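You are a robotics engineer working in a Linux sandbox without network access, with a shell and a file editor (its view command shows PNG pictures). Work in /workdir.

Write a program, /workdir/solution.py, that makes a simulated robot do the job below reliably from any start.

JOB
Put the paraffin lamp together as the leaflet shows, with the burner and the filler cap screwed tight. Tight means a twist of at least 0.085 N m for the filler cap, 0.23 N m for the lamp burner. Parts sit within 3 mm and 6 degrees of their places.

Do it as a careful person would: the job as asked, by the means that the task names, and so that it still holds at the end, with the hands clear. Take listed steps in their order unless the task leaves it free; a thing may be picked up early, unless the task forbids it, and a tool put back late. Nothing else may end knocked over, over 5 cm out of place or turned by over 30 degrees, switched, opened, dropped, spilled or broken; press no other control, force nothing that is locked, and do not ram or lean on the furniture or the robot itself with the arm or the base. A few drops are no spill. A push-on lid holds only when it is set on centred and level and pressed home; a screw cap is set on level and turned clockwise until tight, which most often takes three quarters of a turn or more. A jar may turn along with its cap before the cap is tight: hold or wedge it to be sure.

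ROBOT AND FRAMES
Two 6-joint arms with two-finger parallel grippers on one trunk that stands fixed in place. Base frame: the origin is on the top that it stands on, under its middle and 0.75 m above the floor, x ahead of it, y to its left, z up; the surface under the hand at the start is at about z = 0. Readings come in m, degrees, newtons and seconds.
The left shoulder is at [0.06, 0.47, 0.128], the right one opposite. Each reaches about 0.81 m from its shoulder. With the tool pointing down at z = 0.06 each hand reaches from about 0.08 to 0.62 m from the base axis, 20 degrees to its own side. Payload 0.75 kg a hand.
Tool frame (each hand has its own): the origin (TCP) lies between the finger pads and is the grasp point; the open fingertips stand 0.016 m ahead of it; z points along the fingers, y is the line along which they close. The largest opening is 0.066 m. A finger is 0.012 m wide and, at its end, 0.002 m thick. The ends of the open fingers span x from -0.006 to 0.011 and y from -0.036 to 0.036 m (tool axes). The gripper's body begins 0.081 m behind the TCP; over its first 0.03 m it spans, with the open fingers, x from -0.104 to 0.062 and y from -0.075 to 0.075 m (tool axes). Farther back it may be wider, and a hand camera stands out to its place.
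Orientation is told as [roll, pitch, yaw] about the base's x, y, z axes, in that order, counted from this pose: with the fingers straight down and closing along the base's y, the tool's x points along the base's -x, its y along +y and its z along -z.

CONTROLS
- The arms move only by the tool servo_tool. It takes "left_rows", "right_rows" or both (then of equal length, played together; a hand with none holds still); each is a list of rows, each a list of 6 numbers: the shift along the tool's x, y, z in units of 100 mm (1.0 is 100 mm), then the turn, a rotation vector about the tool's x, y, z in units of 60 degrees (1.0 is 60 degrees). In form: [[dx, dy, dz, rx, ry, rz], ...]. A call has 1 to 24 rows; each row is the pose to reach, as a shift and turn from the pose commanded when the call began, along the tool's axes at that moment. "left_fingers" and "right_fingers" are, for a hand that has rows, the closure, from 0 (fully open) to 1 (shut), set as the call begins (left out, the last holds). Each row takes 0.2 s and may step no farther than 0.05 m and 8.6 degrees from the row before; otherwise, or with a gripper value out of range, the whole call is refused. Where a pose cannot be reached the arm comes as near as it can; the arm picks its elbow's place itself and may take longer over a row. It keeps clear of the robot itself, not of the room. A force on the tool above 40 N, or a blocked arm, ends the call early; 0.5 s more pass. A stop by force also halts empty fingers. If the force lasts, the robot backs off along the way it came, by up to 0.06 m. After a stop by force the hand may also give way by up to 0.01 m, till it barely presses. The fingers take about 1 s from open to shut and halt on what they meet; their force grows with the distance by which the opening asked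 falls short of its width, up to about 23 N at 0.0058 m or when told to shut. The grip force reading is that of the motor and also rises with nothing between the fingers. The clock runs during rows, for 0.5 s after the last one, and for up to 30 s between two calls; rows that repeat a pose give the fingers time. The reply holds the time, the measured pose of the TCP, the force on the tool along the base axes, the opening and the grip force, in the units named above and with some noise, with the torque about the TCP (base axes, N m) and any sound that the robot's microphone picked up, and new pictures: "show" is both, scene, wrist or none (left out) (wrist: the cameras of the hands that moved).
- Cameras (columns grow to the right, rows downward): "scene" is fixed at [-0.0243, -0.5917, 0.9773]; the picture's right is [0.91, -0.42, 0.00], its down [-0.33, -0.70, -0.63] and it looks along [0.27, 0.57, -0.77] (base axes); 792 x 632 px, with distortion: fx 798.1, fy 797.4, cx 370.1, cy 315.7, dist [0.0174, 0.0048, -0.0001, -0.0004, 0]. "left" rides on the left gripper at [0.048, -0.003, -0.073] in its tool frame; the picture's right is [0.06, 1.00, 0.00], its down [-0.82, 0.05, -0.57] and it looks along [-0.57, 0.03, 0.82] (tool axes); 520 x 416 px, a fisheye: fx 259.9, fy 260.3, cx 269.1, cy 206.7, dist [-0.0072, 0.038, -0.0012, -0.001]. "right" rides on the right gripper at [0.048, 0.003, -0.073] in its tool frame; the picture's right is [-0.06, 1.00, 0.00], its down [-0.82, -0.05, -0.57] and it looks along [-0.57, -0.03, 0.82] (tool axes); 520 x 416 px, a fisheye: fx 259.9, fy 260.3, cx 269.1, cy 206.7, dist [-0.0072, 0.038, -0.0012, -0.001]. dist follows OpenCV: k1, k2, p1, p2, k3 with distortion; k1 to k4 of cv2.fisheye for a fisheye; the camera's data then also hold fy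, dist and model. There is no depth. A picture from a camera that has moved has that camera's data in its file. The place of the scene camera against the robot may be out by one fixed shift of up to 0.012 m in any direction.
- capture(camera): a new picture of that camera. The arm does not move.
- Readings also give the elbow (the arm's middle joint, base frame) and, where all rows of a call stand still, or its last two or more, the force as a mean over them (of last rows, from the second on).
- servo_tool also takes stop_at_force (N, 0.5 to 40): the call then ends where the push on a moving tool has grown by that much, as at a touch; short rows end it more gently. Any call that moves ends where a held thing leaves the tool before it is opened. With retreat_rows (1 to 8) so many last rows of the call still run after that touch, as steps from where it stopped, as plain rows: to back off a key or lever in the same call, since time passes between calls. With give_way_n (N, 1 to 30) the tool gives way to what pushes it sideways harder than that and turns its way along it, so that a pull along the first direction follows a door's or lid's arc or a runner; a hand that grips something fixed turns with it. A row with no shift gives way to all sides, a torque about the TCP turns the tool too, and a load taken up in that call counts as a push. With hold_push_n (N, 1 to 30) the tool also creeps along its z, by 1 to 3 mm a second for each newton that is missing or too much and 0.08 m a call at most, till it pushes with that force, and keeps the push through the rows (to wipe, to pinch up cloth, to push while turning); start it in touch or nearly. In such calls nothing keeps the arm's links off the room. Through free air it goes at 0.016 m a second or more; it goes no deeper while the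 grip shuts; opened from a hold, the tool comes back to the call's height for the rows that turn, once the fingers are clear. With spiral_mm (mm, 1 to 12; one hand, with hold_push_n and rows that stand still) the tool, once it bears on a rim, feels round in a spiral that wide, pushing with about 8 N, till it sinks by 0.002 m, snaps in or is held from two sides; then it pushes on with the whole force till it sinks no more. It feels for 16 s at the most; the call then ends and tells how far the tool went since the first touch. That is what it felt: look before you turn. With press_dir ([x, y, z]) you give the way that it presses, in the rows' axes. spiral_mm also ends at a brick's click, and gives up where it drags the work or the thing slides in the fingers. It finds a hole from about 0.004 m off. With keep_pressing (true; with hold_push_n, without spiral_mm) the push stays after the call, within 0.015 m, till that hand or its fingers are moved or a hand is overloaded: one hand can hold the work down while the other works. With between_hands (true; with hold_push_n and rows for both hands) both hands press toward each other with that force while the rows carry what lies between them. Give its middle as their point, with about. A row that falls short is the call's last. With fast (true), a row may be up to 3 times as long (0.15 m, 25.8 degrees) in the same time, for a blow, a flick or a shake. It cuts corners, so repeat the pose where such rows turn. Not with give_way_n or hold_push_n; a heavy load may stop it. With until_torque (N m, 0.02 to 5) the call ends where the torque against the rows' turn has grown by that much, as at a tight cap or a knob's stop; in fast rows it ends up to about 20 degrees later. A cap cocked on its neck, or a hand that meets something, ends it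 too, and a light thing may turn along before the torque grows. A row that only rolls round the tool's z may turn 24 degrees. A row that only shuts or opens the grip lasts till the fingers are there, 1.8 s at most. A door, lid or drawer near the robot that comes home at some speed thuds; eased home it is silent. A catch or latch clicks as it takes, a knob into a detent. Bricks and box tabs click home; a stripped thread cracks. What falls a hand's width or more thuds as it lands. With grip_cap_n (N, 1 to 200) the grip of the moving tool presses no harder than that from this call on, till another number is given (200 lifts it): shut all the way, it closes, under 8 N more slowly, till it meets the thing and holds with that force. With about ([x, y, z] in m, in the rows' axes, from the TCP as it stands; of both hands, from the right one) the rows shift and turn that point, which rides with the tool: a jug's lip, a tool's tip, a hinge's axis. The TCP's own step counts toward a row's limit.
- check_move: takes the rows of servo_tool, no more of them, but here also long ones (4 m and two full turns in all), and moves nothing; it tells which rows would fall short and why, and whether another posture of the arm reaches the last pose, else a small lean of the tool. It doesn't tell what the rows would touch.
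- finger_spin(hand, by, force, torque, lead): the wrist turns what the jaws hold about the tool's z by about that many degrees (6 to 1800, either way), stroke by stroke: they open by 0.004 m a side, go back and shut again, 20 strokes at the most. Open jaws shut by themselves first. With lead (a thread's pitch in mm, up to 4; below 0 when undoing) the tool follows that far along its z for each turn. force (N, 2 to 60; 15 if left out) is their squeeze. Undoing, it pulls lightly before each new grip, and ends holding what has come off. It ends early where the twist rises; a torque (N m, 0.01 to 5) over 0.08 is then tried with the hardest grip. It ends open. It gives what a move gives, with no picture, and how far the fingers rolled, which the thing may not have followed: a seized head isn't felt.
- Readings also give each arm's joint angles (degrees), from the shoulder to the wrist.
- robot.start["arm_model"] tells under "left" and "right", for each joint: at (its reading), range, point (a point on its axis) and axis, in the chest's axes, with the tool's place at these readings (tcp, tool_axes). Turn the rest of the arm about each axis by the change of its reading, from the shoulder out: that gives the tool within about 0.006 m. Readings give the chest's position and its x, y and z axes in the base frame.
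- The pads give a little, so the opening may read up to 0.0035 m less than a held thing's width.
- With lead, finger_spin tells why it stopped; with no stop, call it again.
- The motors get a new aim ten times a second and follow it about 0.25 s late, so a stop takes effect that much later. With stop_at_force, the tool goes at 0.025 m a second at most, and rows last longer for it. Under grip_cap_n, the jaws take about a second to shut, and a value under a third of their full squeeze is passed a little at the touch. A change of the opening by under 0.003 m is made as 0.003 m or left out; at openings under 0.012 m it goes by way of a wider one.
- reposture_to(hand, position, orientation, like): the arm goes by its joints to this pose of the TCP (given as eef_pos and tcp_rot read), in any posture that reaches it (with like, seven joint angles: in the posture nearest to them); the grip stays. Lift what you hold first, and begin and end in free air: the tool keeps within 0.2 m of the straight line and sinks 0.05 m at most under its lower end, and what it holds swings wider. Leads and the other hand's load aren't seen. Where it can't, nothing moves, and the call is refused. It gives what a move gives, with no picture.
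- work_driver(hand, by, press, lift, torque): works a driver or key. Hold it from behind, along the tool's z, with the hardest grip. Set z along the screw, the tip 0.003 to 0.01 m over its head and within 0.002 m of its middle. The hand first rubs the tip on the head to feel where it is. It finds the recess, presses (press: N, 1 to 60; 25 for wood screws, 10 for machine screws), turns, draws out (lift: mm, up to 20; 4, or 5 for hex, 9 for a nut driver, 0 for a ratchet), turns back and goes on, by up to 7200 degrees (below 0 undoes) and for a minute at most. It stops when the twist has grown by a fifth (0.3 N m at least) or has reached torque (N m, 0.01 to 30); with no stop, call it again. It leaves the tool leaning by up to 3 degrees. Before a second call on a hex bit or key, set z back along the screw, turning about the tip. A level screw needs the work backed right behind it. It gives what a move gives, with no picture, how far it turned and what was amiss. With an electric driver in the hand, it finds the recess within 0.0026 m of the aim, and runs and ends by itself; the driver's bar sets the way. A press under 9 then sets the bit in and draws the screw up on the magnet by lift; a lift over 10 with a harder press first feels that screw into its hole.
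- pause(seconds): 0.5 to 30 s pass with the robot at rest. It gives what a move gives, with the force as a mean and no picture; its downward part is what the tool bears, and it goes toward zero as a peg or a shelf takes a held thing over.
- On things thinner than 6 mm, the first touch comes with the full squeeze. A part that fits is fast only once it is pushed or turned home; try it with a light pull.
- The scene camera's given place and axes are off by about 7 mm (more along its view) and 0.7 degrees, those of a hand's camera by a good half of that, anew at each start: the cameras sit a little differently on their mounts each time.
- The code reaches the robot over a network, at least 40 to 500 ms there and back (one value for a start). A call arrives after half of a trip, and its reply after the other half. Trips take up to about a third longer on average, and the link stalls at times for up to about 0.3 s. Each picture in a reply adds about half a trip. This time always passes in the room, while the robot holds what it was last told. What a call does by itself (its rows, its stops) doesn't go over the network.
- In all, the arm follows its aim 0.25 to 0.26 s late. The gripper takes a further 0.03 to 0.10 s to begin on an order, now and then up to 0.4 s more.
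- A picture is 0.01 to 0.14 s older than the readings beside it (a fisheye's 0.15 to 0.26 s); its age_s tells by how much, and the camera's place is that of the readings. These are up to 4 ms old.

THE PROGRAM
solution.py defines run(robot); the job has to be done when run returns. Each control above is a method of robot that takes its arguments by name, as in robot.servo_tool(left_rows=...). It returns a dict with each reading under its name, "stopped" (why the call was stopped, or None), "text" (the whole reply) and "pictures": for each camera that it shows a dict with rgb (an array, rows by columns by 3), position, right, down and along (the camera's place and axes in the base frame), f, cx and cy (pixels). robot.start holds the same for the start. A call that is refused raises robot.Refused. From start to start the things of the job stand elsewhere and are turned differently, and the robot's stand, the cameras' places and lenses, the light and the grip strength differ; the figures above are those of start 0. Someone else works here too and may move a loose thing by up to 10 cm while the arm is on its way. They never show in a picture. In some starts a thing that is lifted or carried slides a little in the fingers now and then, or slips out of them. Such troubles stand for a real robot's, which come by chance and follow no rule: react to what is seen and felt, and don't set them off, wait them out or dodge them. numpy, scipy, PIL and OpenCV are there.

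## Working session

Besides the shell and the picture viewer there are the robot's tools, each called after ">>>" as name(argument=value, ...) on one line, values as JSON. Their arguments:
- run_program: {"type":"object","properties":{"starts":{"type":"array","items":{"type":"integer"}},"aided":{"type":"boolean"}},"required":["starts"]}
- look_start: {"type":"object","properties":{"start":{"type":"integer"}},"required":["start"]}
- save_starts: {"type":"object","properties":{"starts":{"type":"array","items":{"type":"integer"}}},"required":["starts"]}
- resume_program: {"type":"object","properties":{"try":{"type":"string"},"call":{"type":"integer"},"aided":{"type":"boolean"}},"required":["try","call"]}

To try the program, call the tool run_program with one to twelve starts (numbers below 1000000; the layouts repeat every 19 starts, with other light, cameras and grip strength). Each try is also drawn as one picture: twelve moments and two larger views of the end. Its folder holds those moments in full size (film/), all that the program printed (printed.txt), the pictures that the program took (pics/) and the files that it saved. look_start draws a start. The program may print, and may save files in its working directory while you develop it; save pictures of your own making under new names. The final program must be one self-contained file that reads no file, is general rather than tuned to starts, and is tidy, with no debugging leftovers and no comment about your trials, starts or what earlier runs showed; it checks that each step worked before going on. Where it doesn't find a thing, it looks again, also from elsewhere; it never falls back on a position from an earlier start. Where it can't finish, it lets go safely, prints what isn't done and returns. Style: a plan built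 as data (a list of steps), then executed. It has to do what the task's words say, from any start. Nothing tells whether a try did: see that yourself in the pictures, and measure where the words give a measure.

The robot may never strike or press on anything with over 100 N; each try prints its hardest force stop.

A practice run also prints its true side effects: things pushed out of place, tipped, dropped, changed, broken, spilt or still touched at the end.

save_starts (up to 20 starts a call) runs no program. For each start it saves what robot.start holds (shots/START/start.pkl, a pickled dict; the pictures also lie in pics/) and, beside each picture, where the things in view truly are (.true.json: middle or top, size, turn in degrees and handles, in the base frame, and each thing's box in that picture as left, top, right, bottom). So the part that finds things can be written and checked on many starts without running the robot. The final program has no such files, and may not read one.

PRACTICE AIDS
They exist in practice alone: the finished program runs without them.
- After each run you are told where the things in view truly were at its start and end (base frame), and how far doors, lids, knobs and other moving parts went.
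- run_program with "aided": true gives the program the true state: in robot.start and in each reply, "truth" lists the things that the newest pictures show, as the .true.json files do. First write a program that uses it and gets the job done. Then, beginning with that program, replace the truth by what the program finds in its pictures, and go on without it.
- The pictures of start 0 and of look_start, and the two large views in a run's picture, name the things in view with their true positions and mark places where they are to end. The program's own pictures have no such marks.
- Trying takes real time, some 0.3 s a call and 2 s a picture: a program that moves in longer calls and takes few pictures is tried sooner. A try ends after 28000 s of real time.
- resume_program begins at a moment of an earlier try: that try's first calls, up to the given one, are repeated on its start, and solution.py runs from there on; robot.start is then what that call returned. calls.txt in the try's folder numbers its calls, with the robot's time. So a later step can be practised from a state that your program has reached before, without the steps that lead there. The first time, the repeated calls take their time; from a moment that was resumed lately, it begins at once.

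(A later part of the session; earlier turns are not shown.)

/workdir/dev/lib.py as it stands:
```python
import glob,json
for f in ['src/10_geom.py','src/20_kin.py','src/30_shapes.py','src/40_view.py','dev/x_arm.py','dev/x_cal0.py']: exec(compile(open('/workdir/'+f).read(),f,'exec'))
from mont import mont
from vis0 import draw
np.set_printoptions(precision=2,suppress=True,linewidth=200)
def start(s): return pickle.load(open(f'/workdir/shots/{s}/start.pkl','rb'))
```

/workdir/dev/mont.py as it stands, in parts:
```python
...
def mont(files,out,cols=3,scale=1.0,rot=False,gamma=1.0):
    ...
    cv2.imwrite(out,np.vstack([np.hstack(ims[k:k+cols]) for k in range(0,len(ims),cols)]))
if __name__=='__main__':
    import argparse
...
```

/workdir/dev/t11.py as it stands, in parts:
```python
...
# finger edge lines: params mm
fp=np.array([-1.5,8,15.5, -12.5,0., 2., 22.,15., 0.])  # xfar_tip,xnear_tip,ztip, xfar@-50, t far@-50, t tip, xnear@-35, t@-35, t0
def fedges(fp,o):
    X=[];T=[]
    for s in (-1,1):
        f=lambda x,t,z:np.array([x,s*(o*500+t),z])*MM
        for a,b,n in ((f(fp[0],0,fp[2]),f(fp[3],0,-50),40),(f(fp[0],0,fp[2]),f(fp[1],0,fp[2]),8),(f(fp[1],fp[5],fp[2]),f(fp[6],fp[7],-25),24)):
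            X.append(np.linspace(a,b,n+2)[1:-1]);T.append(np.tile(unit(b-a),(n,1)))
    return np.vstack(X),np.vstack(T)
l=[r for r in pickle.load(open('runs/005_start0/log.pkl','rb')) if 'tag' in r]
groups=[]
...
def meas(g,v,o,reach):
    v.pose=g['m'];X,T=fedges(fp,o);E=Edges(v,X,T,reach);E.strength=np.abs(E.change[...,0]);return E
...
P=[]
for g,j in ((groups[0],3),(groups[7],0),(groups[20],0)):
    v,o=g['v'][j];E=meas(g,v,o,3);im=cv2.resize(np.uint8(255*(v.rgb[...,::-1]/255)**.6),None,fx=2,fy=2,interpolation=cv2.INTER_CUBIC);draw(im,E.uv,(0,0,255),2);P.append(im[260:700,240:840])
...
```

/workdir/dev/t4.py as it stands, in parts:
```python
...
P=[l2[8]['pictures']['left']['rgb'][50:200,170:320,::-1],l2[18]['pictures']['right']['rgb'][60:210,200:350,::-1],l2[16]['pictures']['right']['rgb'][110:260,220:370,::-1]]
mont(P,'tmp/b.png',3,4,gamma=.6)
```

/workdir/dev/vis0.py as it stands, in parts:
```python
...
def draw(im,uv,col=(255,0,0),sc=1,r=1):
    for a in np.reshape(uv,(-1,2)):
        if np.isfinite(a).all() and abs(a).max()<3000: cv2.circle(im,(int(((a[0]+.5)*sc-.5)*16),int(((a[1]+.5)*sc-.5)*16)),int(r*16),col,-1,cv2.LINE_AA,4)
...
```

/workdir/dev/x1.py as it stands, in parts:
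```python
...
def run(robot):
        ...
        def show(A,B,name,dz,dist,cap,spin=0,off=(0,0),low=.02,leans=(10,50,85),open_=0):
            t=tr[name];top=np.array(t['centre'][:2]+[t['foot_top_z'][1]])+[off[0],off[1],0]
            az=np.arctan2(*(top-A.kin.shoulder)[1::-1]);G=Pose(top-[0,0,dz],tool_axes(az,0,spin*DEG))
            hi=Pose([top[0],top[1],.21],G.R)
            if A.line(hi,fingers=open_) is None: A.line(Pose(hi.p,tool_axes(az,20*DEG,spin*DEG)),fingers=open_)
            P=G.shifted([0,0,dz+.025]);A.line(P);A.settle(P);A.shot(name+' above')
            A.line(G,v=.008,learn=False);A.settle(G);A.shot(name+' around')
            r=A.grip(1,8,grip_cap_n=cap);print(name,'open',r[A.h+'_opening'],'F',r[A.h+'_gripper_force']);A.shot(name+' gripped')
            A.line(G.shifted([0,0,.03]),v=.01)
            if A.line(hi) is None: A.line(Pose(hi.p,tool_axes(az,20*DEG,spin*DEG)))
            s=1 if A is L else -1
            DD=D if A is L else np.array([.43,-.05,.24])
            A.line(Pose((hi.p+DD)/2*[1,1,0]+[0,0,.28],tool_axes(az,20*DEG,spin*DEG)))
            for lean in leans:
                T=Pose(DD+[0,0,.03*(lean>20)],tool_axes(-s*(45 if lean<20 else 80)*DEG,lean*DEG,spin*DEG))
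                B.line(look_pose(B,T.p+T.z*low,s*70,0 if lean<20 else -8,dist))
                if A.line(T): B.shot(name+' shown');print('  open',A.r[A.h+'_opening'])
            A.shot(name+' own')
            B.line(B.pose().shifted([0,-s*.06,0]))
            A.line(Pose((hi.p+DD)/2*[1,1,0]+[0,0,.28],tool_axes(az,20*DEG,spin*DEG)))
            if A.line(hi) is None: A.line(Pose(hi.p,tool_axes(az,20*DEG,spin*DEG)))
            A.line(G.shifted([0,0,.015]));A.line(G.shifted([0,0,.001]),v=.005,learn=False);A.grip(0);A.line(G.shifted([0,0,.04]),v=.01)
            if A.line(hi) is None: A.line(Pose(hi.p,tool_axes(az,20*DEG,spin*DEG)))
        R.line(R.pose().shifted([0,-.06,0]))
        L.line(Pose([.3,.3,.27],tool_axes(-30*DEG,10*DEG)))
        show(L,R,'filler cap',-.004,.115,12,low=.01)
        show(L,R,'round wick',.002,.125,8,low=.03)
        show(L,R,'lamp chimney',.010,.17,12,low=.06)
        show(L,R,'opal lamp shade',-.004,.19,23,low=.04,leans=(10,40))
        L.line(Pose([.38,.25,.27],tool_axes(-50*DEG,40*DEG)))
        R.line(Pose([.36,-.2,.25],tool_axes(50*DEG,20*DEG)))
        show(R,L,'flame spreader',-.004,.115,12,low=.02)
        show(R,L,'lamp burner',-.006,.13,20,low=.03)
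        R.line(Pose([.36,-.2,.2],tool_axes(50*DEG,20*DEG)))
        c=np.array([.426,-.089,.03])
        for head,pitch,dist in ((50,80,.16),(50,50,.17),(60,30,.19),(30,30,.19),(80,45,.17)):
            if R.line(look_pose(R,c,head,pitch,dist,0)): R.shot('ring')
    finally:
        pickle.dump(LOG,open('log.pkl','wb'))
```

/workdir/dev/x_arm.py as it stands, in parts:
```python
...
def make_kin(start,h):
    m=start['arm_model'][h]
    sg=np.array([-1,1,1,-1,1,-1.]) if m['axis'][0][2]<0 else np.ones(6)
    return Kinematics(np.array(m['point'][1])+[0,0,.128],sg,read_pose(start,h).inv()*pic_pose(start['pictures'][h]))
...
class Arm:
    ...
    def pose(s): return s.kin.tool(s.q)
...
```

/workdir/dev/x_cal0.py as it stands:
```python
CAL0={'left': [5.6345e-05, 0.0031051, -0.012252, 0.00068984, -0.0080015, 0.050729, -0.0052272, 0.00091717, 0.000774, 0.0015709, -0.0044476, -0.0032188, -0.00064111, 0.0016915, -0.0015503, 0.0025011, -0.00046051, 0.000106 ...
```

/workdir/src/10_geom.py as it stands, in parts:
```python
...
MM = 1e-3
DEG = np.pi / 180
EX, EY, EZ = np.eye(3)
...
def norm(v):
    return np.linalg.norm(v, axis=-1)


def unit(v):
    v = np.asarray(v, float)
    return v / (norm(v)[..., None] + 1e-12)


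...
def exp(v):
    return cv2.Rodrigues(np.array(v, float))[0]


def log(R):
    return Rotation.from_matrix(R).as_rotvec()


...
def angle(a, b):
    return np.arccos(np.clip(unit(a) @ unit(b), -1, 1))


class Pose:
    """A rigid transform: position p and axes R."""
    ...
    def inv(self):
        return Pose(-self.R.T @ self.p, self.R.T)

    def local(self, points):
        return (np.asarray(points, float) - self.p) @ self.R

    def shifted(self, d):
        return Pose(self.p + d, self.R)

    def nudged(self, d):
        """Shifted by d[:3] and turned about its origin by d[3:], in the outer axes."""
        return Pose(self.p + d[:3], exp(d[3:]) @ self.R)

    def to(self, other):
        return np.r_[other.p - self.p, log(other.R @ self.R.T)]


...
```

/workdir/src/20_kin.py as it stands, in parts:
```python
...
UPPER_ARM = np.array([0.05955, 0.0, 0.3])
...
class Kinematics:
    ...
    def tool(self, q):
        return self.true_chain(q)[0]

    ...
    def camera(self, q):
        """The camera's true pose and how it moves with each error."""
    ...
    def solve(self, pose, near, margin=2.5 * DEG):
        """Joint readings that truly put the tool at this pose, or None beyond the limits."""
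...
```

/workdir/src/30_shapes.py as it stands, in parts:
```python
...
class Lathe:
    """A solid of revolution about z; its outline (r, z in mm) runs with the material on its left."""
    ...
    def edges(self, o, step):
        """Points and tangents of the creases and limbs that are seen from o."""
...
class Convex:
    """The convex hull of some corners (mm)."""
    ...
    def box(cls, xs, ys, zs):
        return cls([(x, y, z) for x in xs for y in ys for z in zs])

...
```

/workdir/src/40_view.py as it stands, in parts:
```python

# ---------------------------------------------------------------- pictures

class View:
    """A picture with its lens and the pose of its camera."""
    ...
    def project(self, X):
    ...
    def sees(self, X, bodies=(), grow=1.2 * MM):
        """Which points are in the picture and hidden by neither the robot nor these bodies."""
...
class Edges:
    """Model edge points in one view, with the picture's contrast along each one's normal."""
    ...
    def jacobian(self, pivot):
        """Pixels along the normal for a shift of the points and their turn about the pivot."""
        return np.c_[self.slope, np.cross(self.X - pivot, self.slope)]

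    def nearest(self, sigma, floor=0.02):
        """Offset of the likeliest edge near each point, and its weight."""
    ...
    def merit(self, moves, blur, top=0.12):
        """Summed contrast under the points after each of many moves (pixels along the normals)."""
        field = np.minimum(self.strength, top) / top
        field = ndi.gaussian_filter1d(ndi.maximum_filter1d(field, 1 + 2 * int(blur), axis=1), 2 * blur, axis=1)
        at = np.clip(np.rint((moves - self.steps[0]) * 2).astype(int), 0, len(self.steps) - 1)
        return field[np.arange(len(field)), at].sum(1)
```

View /workdir/tmp/a.png

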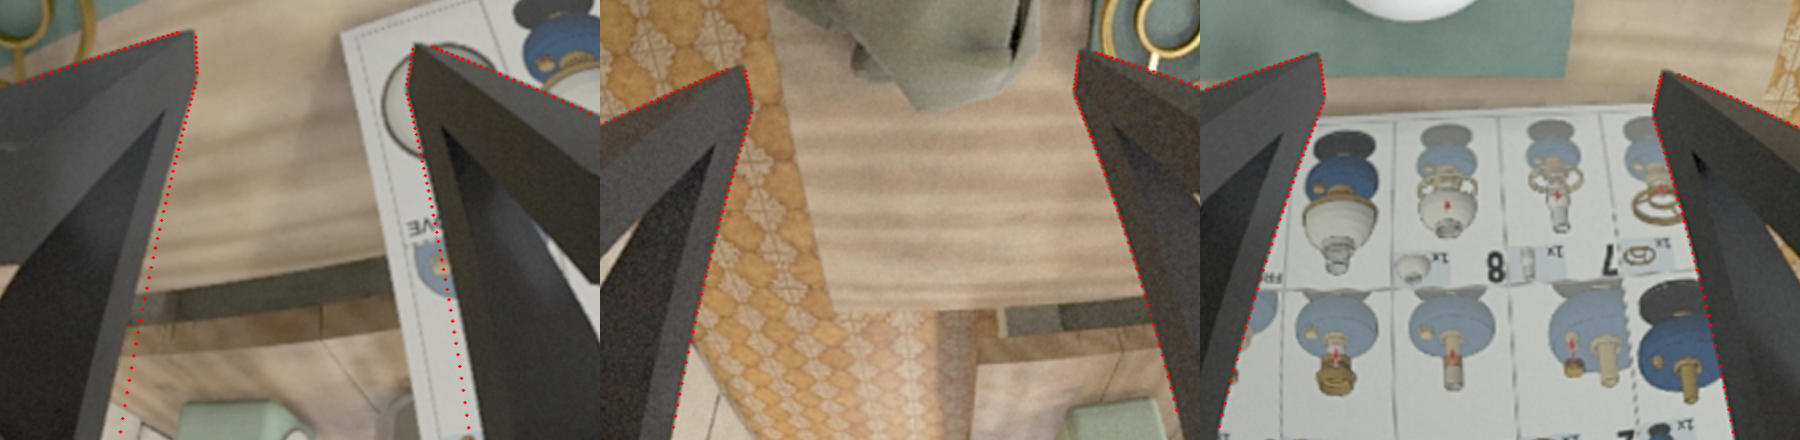

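```bash
cd /workdir; sed -i 's/f(fp\[3\],0,-50),40)/f(fp[3],fp[4],-50),40)/; s/-12.5,0., 2.,/-20,4., 2.,/' dev/t11.py; sed -i 's/for g,j in ((groups\[0\],3),(groups\[7\],0),(groups\[20\],0))/for g,j in ((groups[0],1),(groups[0],4),(groups[0],5))/' dev/t11.py
cat >> dev/t11.py <<'E'
g=groups[0]
for v,o in g['v']:
    E=meas(g,v,o,14);e,w=E.nearest(5,.04);print(o,e[:40:3],e[72:112:3])
E
python3 dev/t11.py
```

```text
6814 0.2014451701071588 [ -2.02   7.37  15.51 -25.86   6.65   2.66  15.71  19.64   0.  ]
[[ 42.5   -3.8  -71.8   46.71  -2.29 -73.29  -0.3    0.21  -0.01]
 [ 48.37   3.51 -77.81  48.51   1.24 -72.97   0.47   0.03   0.18]
 [ 54.71  -8.23 -73.97  48.78  -2.52 -73.48  -0.15   0.17  -0.27]
 [ 42.97   3.09 -68.5   46.48   2.62 -73.09   0.06  -0.06  -0.09]
 [ 49.19  -2.03 -73.58  47.78  -1.96 -73.17   0.08  -0.21  -0.13]
 [ 47.97   1.53 -69.02  47.18   1.89 -73.28   0.06   0.55   0.52]]
[ 46.75  -2.89 -71.59  47.89  -2.47 -73.23  -0.24  -0.02  -0.22]
[3.58 2.24 3.36 0.72 0.57 0.12 0.25 0.19 0.24]
[ 48.59   3.05 -74.76  47.45   2.32 -73.12   0.08   0.02   0.04]
[3.6  2.98 3.39 0.81 0.75 0.24 0.23 0.22 0.26]
[ 43.49  -2.93 -71.6 ]
[ 49.1    2.99 -76.73]
0.0661 [ 0.31  0.27 -0.02  0.11 -0.09  0.04 -0.19  0.06 -0.03  0.08  0.18  0.37  0.34  0.19] [-0.03  0.02 -0.09  0.23  0.33  0.29  0.33 -0.33 -0.36 -0.23 -0.11 -0.02 -0.3  -0.41]
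0.0661 [ 0.19  0.27 -0.02  0.29  0.17  0.11  0.33  0.21  0.14  5.87  1.13  0.43  0.49  0.08] [ 0.31  0.05  0.    0.22  0.35  0.33 -0.29 -0.41  0.36  0.36  0.11  0.29  0.16  0.15]
0.0531 [0.04 0.29 0.16 0.14 0.04 0.16 0.05 0.12 0.29 0.02 0.43 0.05 0.02 0.01] [-0.04 -0.19  0.21  0.03  0.31 -0.41 -0.04 -0.01 -0.58 -0.65  0.01  0.11  0.02 -0.01]
0.04 [-0.01 -0.28 -0.11 -0.09 -0.07  0.01 -0.07 -0.17 -0.15  3.08 -0.11 -0.08 -0.2  -0.28] [ 0.28  0.26  0.32  0.27  0.36 -0.04 -0.02 -0.29  0.28  0.13  0.14  0.42  0.3   0.22]
0.0261 [-0.08  0.13  0.05  0.09 -0.06  0.17  0.03  0.19  0.75  0.72  0.04  0.11 -0.1  -0.28] [ 0.02 -0.06 -0.04 -0.04 -0.12  0.21 -0.03  0.03  0.06  0.27 -0.21 -0.02  0.02  0.3 ]
0.013 [-0.09 -0.22 -0.41 -0.2  -0.42 -0.2  -0.12 -0.25 -6.61 -6.97 -0.26 -7.41 -0.28 -0.33] [-0.07 -0.28 -0.11 -0.07  0.04 -0.31 -0.29 -0.52 -0.16 -0.32  0.02 -0.15 -0.33 -0.19]
```

View /workdir/tmp/a.png

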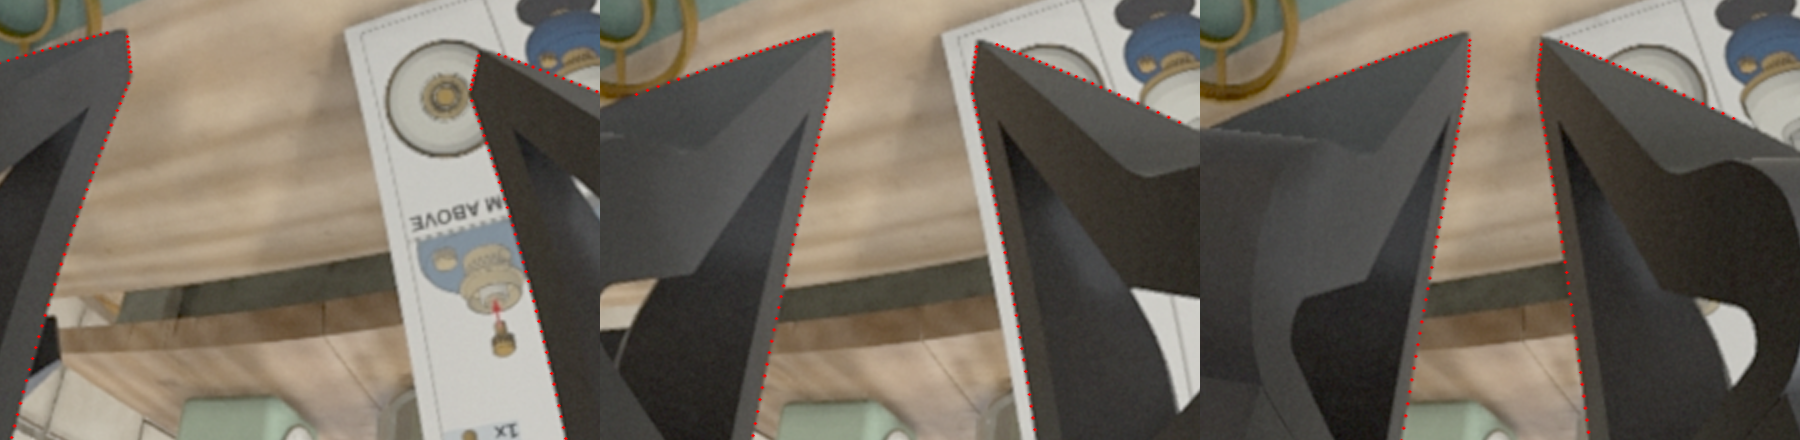

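```bash
cd /workdir; cat > src/35_robot_shapes.py <<'E'


FINGER = [(-2, 0, 15.5), (7.4, 0, 15.5), (-2, 2.7, 15.5), (7.4, 2.7, 15.5), (-24, 6, -43), (20.5, 6, -43),
          (-24, 27, -43), (20, 27, -43)]
KNUCKLE = [(x, y, z) for x, z in ((-24, -43), (20.5, -43), (-30, -60), (30, -54), (-24, -82), (24, -82))
           for y in (6, 28)]
FINGERS = [(side, Convex(np.array(piece) * [1, side, 1])) for side in (-1, 1) for piece in (FINGER, KNUCKLE)]
PALM = [Convex.box((-36, 34), (-75, 75), (-122, -81)), Convex.box((-106, -36), (-25, 25), (-140, -81)),
        Convex.box((30, 64), (-16, 16), (-108, -79)), Convex.box((-36, 36), (-36, 36), (-225, -122))]
LINKS = [Convex.box((-45, 45), (-48, 48), (-40, 330)), Convex.box((-35, 85), (-45, 45), (0, 335)),
         Convex.box((-205, 105), (-105, 105), (-128, -95)), Convex.box((-70, 70), (-70, 70), (-95, 25))]


def hand_solids(tool, opening):
    fingers = [(solid, tool * Pose([0, side * opening / 2, 0])) for side, solid in FINGERS]
    return fingers + [(solid, tool) for solid in PALM]


def link_solids(at, axes):
    """Forearm, upper arm and base, from the joints' points and axes."""
    y, fore, upper = axes[1], unit(at[3] - at[2]), unit(at[2] - at[1])
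    upper = exp(y * -np.arctan2(UPPER_ARM[0], UPPER_ARM[2])) @ upper
    poses = [Pose(at[2], np.c_[np.cross(y, fore), y, fore]), Pose(at[1], np.c_[np.cross(y, upper), y, upper]),
             Pose(at[0]), Pose(at[0])]
    return list(zip(LINKS, poses))
E
sed -i "s#'src/40_view.py'#'src/35_robot_shapes.py','src/40_view.py'#" dev/lib.py
cat > dev/shapefit.py <<'E'
from lib import *
import sys
def sh_cap(r,ri,d,ch): return [(0,d),(ri,d),(ri,0),(r,0),(r,14-ch),(r-ch,14),(0,14)]
def sh_wick(rc,zc,r,ri,ri0): return [(ri,53),(ri,zc),(ri0,0),(rc,0),(rc,zc),(r,zc+.3),(r,53),(ri,53),(ri,zc)]
def sh_spreader(rs,zs,r,tip): return [(0,0),(rs-tip,0),(rs,tip*1.5),(rs,zs),(r,zs),(r,35),(0,35)]
def sh_burner(ri,d,rb,rs,zs,rm,zf,rf,zt,rg,rgi,zg,rb2): return [(rb,zg),(rb2,d),(ri,d),(ri,0),(rs,0),(rs,zs),(rm,zs+.5),(rm,zf),(rf,zf),(rf,zt),(rg,zt),(rg,50),(rgi,50),(rgi,zg),(rb,zg),(rb2,d)]
def sh_hub(ri,ro,h): return [(ri,h),(ri,0),(ro,0),(ro,h),(ri,h),(ri,0)]
def sh_rim(ri,z0,ro,rw,zl): return [(ri,zl),(ri,z0),(ro,z0),(ro,28),(rw,28),(rw,zl),(ri,zl),(ri,z0)]
def sh_chim(r0,r1,r2,r3,r4,r5,r6,r7,r8): return [(r0-2,134),(r0-2,0),(r0,0),(r0,14),(r1,24),(r2,34),(r3,44),(r4,54),(r5,64),(r6,76),(r7,90),(r8,105),(r8,134),(r8-2,134),(r8-2,100)][2:-1]
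def sh_chim(r0,r1,r2,r3,r4,r5,r6,r7,r8,t):
    o=[(r0,0),(r0,14),(r1,24),(r2,34),(r3,44),(r4,54),(r5,64),(r6,76),(r7,90),(r8,105),(r8,134)];return [(r0-t,0)]+o+[(r8-t,134),(r8-t,133)]
def sh_shade(r0,r1,r2,r3,r4,r5,zn,rn,rni,t): return [(rni,80),(rni,zn-3),(r3-t,42),(r0-t,10),(r0-t,0),(r0,0),(r1,14),(r2,28),(r3,42),(r4,54),(r5,62),(rn,zn),(rn,80),(rni,80),(rni,zn-3)]
M={'filler cap':([(sh_cap,[12.2,8.6,11,.7])],()),'round wick':([(sh_wick,[14.8,22,14.3,11.5,12])],()),'flame spreader':([(sh_spreader,[5,21,11.6,1.2])],()),
 'lamp burner':([(sh_burner,[21,8,15.5,25,10,24,34,34,37,28.5,26,38,16])],()),'ring':([(sh_hub,[29.5,34,10]),(sh_rim,[61,17,70,67,20])],()),
 'lamp chimney':([(sh_chim,[24.5,25.5,27.5,28,27,24.5,21.5,19.8,19.5,2])],()),'opal lamp shade':([(sh_shade,[65,64,61,55,46,38,68,29.2,25.5,3.5])],())}
K={h:make_kin(start(0),h) for h in ('left','right')}
for h in K: K[h].errors=np.array(CAL0[h])
def load(run,name):
    V=[];inhand=None;last=None
    for r in pickle.load(open(glob.glob(f'runs/{run}*')[0]+'/log.pkl','rb')):
        if 'tag' not in r or not r['tag'].startswith(name): continue
        h=list(r['pictures'])[0];v=View(r['pictures'][h]);v.pose=K[h].camera(r['shot'][h][0])[0];v.tag=r['tag']
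        for a in K: v.screens+=hand_solids(K[a].tool(r['shot'][a][0]),r['shot'][a][1])[:4 if a==h else 8]
        t=[t for t in r['truth'] if name in t['name']][0];H=t['size'][2];v.held='shown' in v.tag or 'own' in v.tag
        if not v.held: v.part=Pose(t['centre'][:2]+[round(t['foot_top_z'][0],3)]);holder=h;inhand=K[h].tool(r['shot'][h][0]).inv()*v.part
        else:
            T=K[holder].tool(r['shot'][holder][0])*inhand;print(v.tag,'tilt truth',t['tilt'],'kin',angle(T.z,EZ)/DEG,(np.array(t['centre'])-T([0,0,H/2]))/MM)
            d=(t['tilt']*DEG-angle(T.z,EZ));T.R=exp(unit(np.cross(EZ,T.z))*d)@T.R;v.part=Pose(np.array(t['centre'])-T.z*H/2,T.R)
        v.part0=v.part;v.H=H;V.append(v)
    return V
def fit(name,V,show=None,sc=3,half=70):
    fs,marks=M[name];par=[np.array(p,float) for f,p in fs];par0=np.concatenate(par);n=len(par0);clear='chimney' in name
    def meas(v,reach):
        L=[Lathe(f(*p),clear=clear) for (f,_),p in zip(fs,par)];out=[]
        for i,l in enumerate(L):
            o=v.part.local(v.pose.p);X,T=l.edges(o,norm(o-[0,0,v.H/2])/260*2);W=l.where
            class B: pass
            bs=[]
            for j,m in enumerate(L):
                if j!=i: b=B();b.solid=m;b.pose=v.part;bs.append(b)
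            s=v.sees(v.part(X),bs)
            if s.any():
                E=Edges(v,v.part(X[s]),T[s]@v.part.R.T,reach);E.W=W[s];E.loc=X[s];E.i=i;out.append(E)
        return out
    G=np.stack(np.meshgrid(*[np.arange(-3,3.1,.5)*MM]*3),-1).reshape(-1,3)
    for v in V:
        s=sum(E.merit(G@E.slope.T,1.) for E in meas(v,14));v.part=v.part.shifted(G[np.argmax(s-norm(G)/MM*(s.max()*.01))])
    for it,sig in enumerate([3,3,2,2,2,2,1.5,1.5,1.5,1.5,1,1,1,1,1,.8,.8]):
        N=6*len(V)+n;H=np.zeros((N,N));b=np.zeros(N);res=[]
        for k,v in enumerate(V):
            piv=v.part([0,0,v.H/2])
            for E in meas(v,7):
                e,w=E.nearest(sig,.008 if clear else .02);J=np.zeros((len(e),6+n));J[:,:6]=E.jacobian(piv);f=fs[E.i][0];p=par[E.i];base=6+sum(len(x) for x in par[:E.i])
                g=E.slope@v.part.R;rad=(g*unit(E.loc*[1,1,0])).sum(1)
                for j in range(len(p)):
                    dP=(np.array(f(*(p+np.eye(len(p))[j])))-np.array(f(*p)))*MM;ii=np.arange(len(dP))
                    J[:,base+j]=rad*np.interp(E.W,ii,dP[:,0])+g[:,2]*np.interp(E.W,ii,dP[:,1])
                idx=np.r_[6*k:6*k+6,N-n:N];H[np.ix_(idx,idx)]+=J.T@(J*w[:,None]);b[idx]+=J.T@(w*e);res+=list(e[w>.3])
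            pr=np.diag(np.r_[[(.8*MM)**-2]*3,[(3*DEG)**-2]*3] if v.held else np.r_[[(.6*MM)**-2]*3,[(.2*DEG)**-2]*3]);s=slice(6*k,6*k+6)
            c=Pose([0,0,v.H/2]);H[s,s]+=pr;b[s]+=pr@(v.part*c).to(v.part0*c)
        H[-n:,-n:]+=np.eye(n)/(.01 if it<2 else .5)**2
        d=np.linalg.solve(H,b);x=np.concatenate(par)+d[-n:];par=np.split(x,np.cumsum([len(p) for p in par])[:-1])
        for k,v in enumerate(V): c=Pose([0,0,v.H/2]);v.part=(v.part*c).nudged(d[6*k:6*k+6])*c.inv()
    print(name,len(res),np.std(res),[(f.__code__.co_varnames[:len(p)],p) for (f,_),p in zip(fs,par)])
    P=[]
    for v in V:
        im=cv2.resize(np.uint8(255*(v.rgb[...,::-1]/255)**.7),None,fx=sc,fy=sc,interpolation=cv2.INTER_CUBIC)
        for E in meas(v,2): draw(im,E.uv,(0,0,255),sc,.6)
        x,y=np.clip(v.project(v.part([0,0,v.H/2]))-half,0,v.size-2*half).astype(int)*sc;P.append(im[y:y+2*half*sc,x:x+2*half*sc][::-1,::-1])
    return P
if __name__=='__main__':
    P=[]
    for nm,half,sc,sel in (('filler cap',45,4,[2,3,4,5]),('round wick',60,3,[2,3,4,5]),('flame spreader',45,4,[2,3,4]),('lamp burner',90,2,[0,3,4]),('ring',90,2,[0,1])):
        p=fit(nm,load('005',nm),sc=sc,half=half);P+=[p[i] for i in sel]
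    mont(P,'tmp/a.png',4)
    P=[]
    for nm,half,sc,sel in (('lamp chimney',110,2,[0,3,4,5]),('opal lamp shade',110,2,[0,2,3,4])):
        p=fit(nm,load('005',nm),sc=sc,half=half);P+=[p[i] for i in sel]
    mont(P,'tmp/b.png',4)
E
python3 dev/shapefit.py
```

```text
filler cap shown tilt truth 10 kin 10.019399284795504 [-0.23  0.64 -1.05]
filler cap shown tilt truth 50 kin 49.454436542860684 [ 1.22  2.32 -1.78]
filler cap shown tilt truth 85 kin 84.85238390554316 [ 0.73  2.81 -4.23]
filler cap own tilt truth 85 kin 84.85238390554316 [ 0.73  2.81 -4.23]
filler cap 1055 0.31562945248757024 [(('r', 'ri', 'd', 'ch'), array([11.93,  8.06, 11.09,  0.02]))]
round wick shown tilt truth 8 kin 9.424378008377454 [-0.23  0.06 -2.82]
round wick shown tilt truth 48 kin 49.3820561429088 [-0.31  0.96 -3.1 ]
round wick shown tilt truth 83 kin 84.35273511022032 [ 0.    0.61 -4.65]
round wick own tilt truth 83 kin 84.35273511022032 [ 0.    0.61 -4.65]
round wick 1560 0.3414348525441879 [(('rc', 'zc', 'r', 'ri', 'ri0'), array([14.7 , 19.63, 15.06, 11.85, 12.59]))]
flame spreader shown tilt truth 50 kin 49.758341376764406 [ 0.93 -1.46 -2.84]
flame spreader shown tilt truth 85 kin 85.17998434203653 [ 1.4  -2.23 -4.07]
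flame spreader own tilt truth 85 kin 85.17998434203653 [ 1.4  -2.23 -4.07]
flame spreader 582 0.3193764501273299 [(('rs', 'zs', 'r', 'tip'), array([ 5.19, 21.33, 11.78,  1.15]))]
lamp burner shown tilt truth 40 kin 50.18619451959845 [-1.31 -3.59 -4.64]
lamp burner shown tilt truth 75 kin 85.18371313580886 [-0.27 -1.9  -6.15]
lamp burner own tilt truth 75 kin 85.18371313580886 [-0.27 -1.9  -7.15]
lamp burner 3332 0.33854759410053 [(('ri', 'd', 'rb', 'rs', 'zs', 'rm', 'zf', 'rf', 'zt', 'rg', 'rgi', 'zg', 'rb2'), array([22.61,  9.36, 15.89, 25.43, 13.03, 25.85, 31.68, 34.01, 35.21, 29.5 , 26.21, 35.54, 18.05]))]
ring 2972 0.30194873746059625 [(('ri', 'ro', 'h'), array([29.81, 35.11, 10.68])), (('ri', 'z0', 'ro', 'rw', 'zl'), array([61.22, 17.22, 72.11, 68.55, 17.32]))]
lamp chimney shown tilt truth 9 kin 9.33874586192238 [-0.65  0.54 -1.35]
lamp chimney shown tilt truth 49 kin 49.46048425113678 [-0.38  2.58 -3.05]
lamp chimney shown tilt truth 84 kin 84.56482534947845 [ 0.97  2.75 -5.01]
lamp chimney own tilt truth 84 kin 84.56482534947845 [-0.03  2.75 -5.01]
lamp chimney 2299 0.3246173062642426 [(('r0', 'r1', 'r2', 'r3', 'r4', 'r5', 'r6', 'r7', 'r8', 't'), array([25.97, 26.87, 28.86, 29.19, 28.85, 25.11, 21.14, 20.2 , 20.44,  2.21]))]
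opal lamp shade shown tilt truth 10 kin 10.17335890350444 [-0.31  0.23 -0.94]
opal lamp shade shown tilt truth 40 kin 39.68135154118528 [ 0.62  1.73 -1.88]
opal lamp shade own tilt truth 40 kin 39.68135154118528 [ 0.62  1.73 -1.88]
opal lamp shade 2384 0.28680311426385924 [(('r0', 'r1', 'r2', 'r3', 'r4', 'r5', 'zn', 'rn', 'rni', 't'), array([66.17, 67.23, 64.99, 58.93, 45.38, 38.66, 64.06, 30.5 , 27.01,  2.66]))]
```

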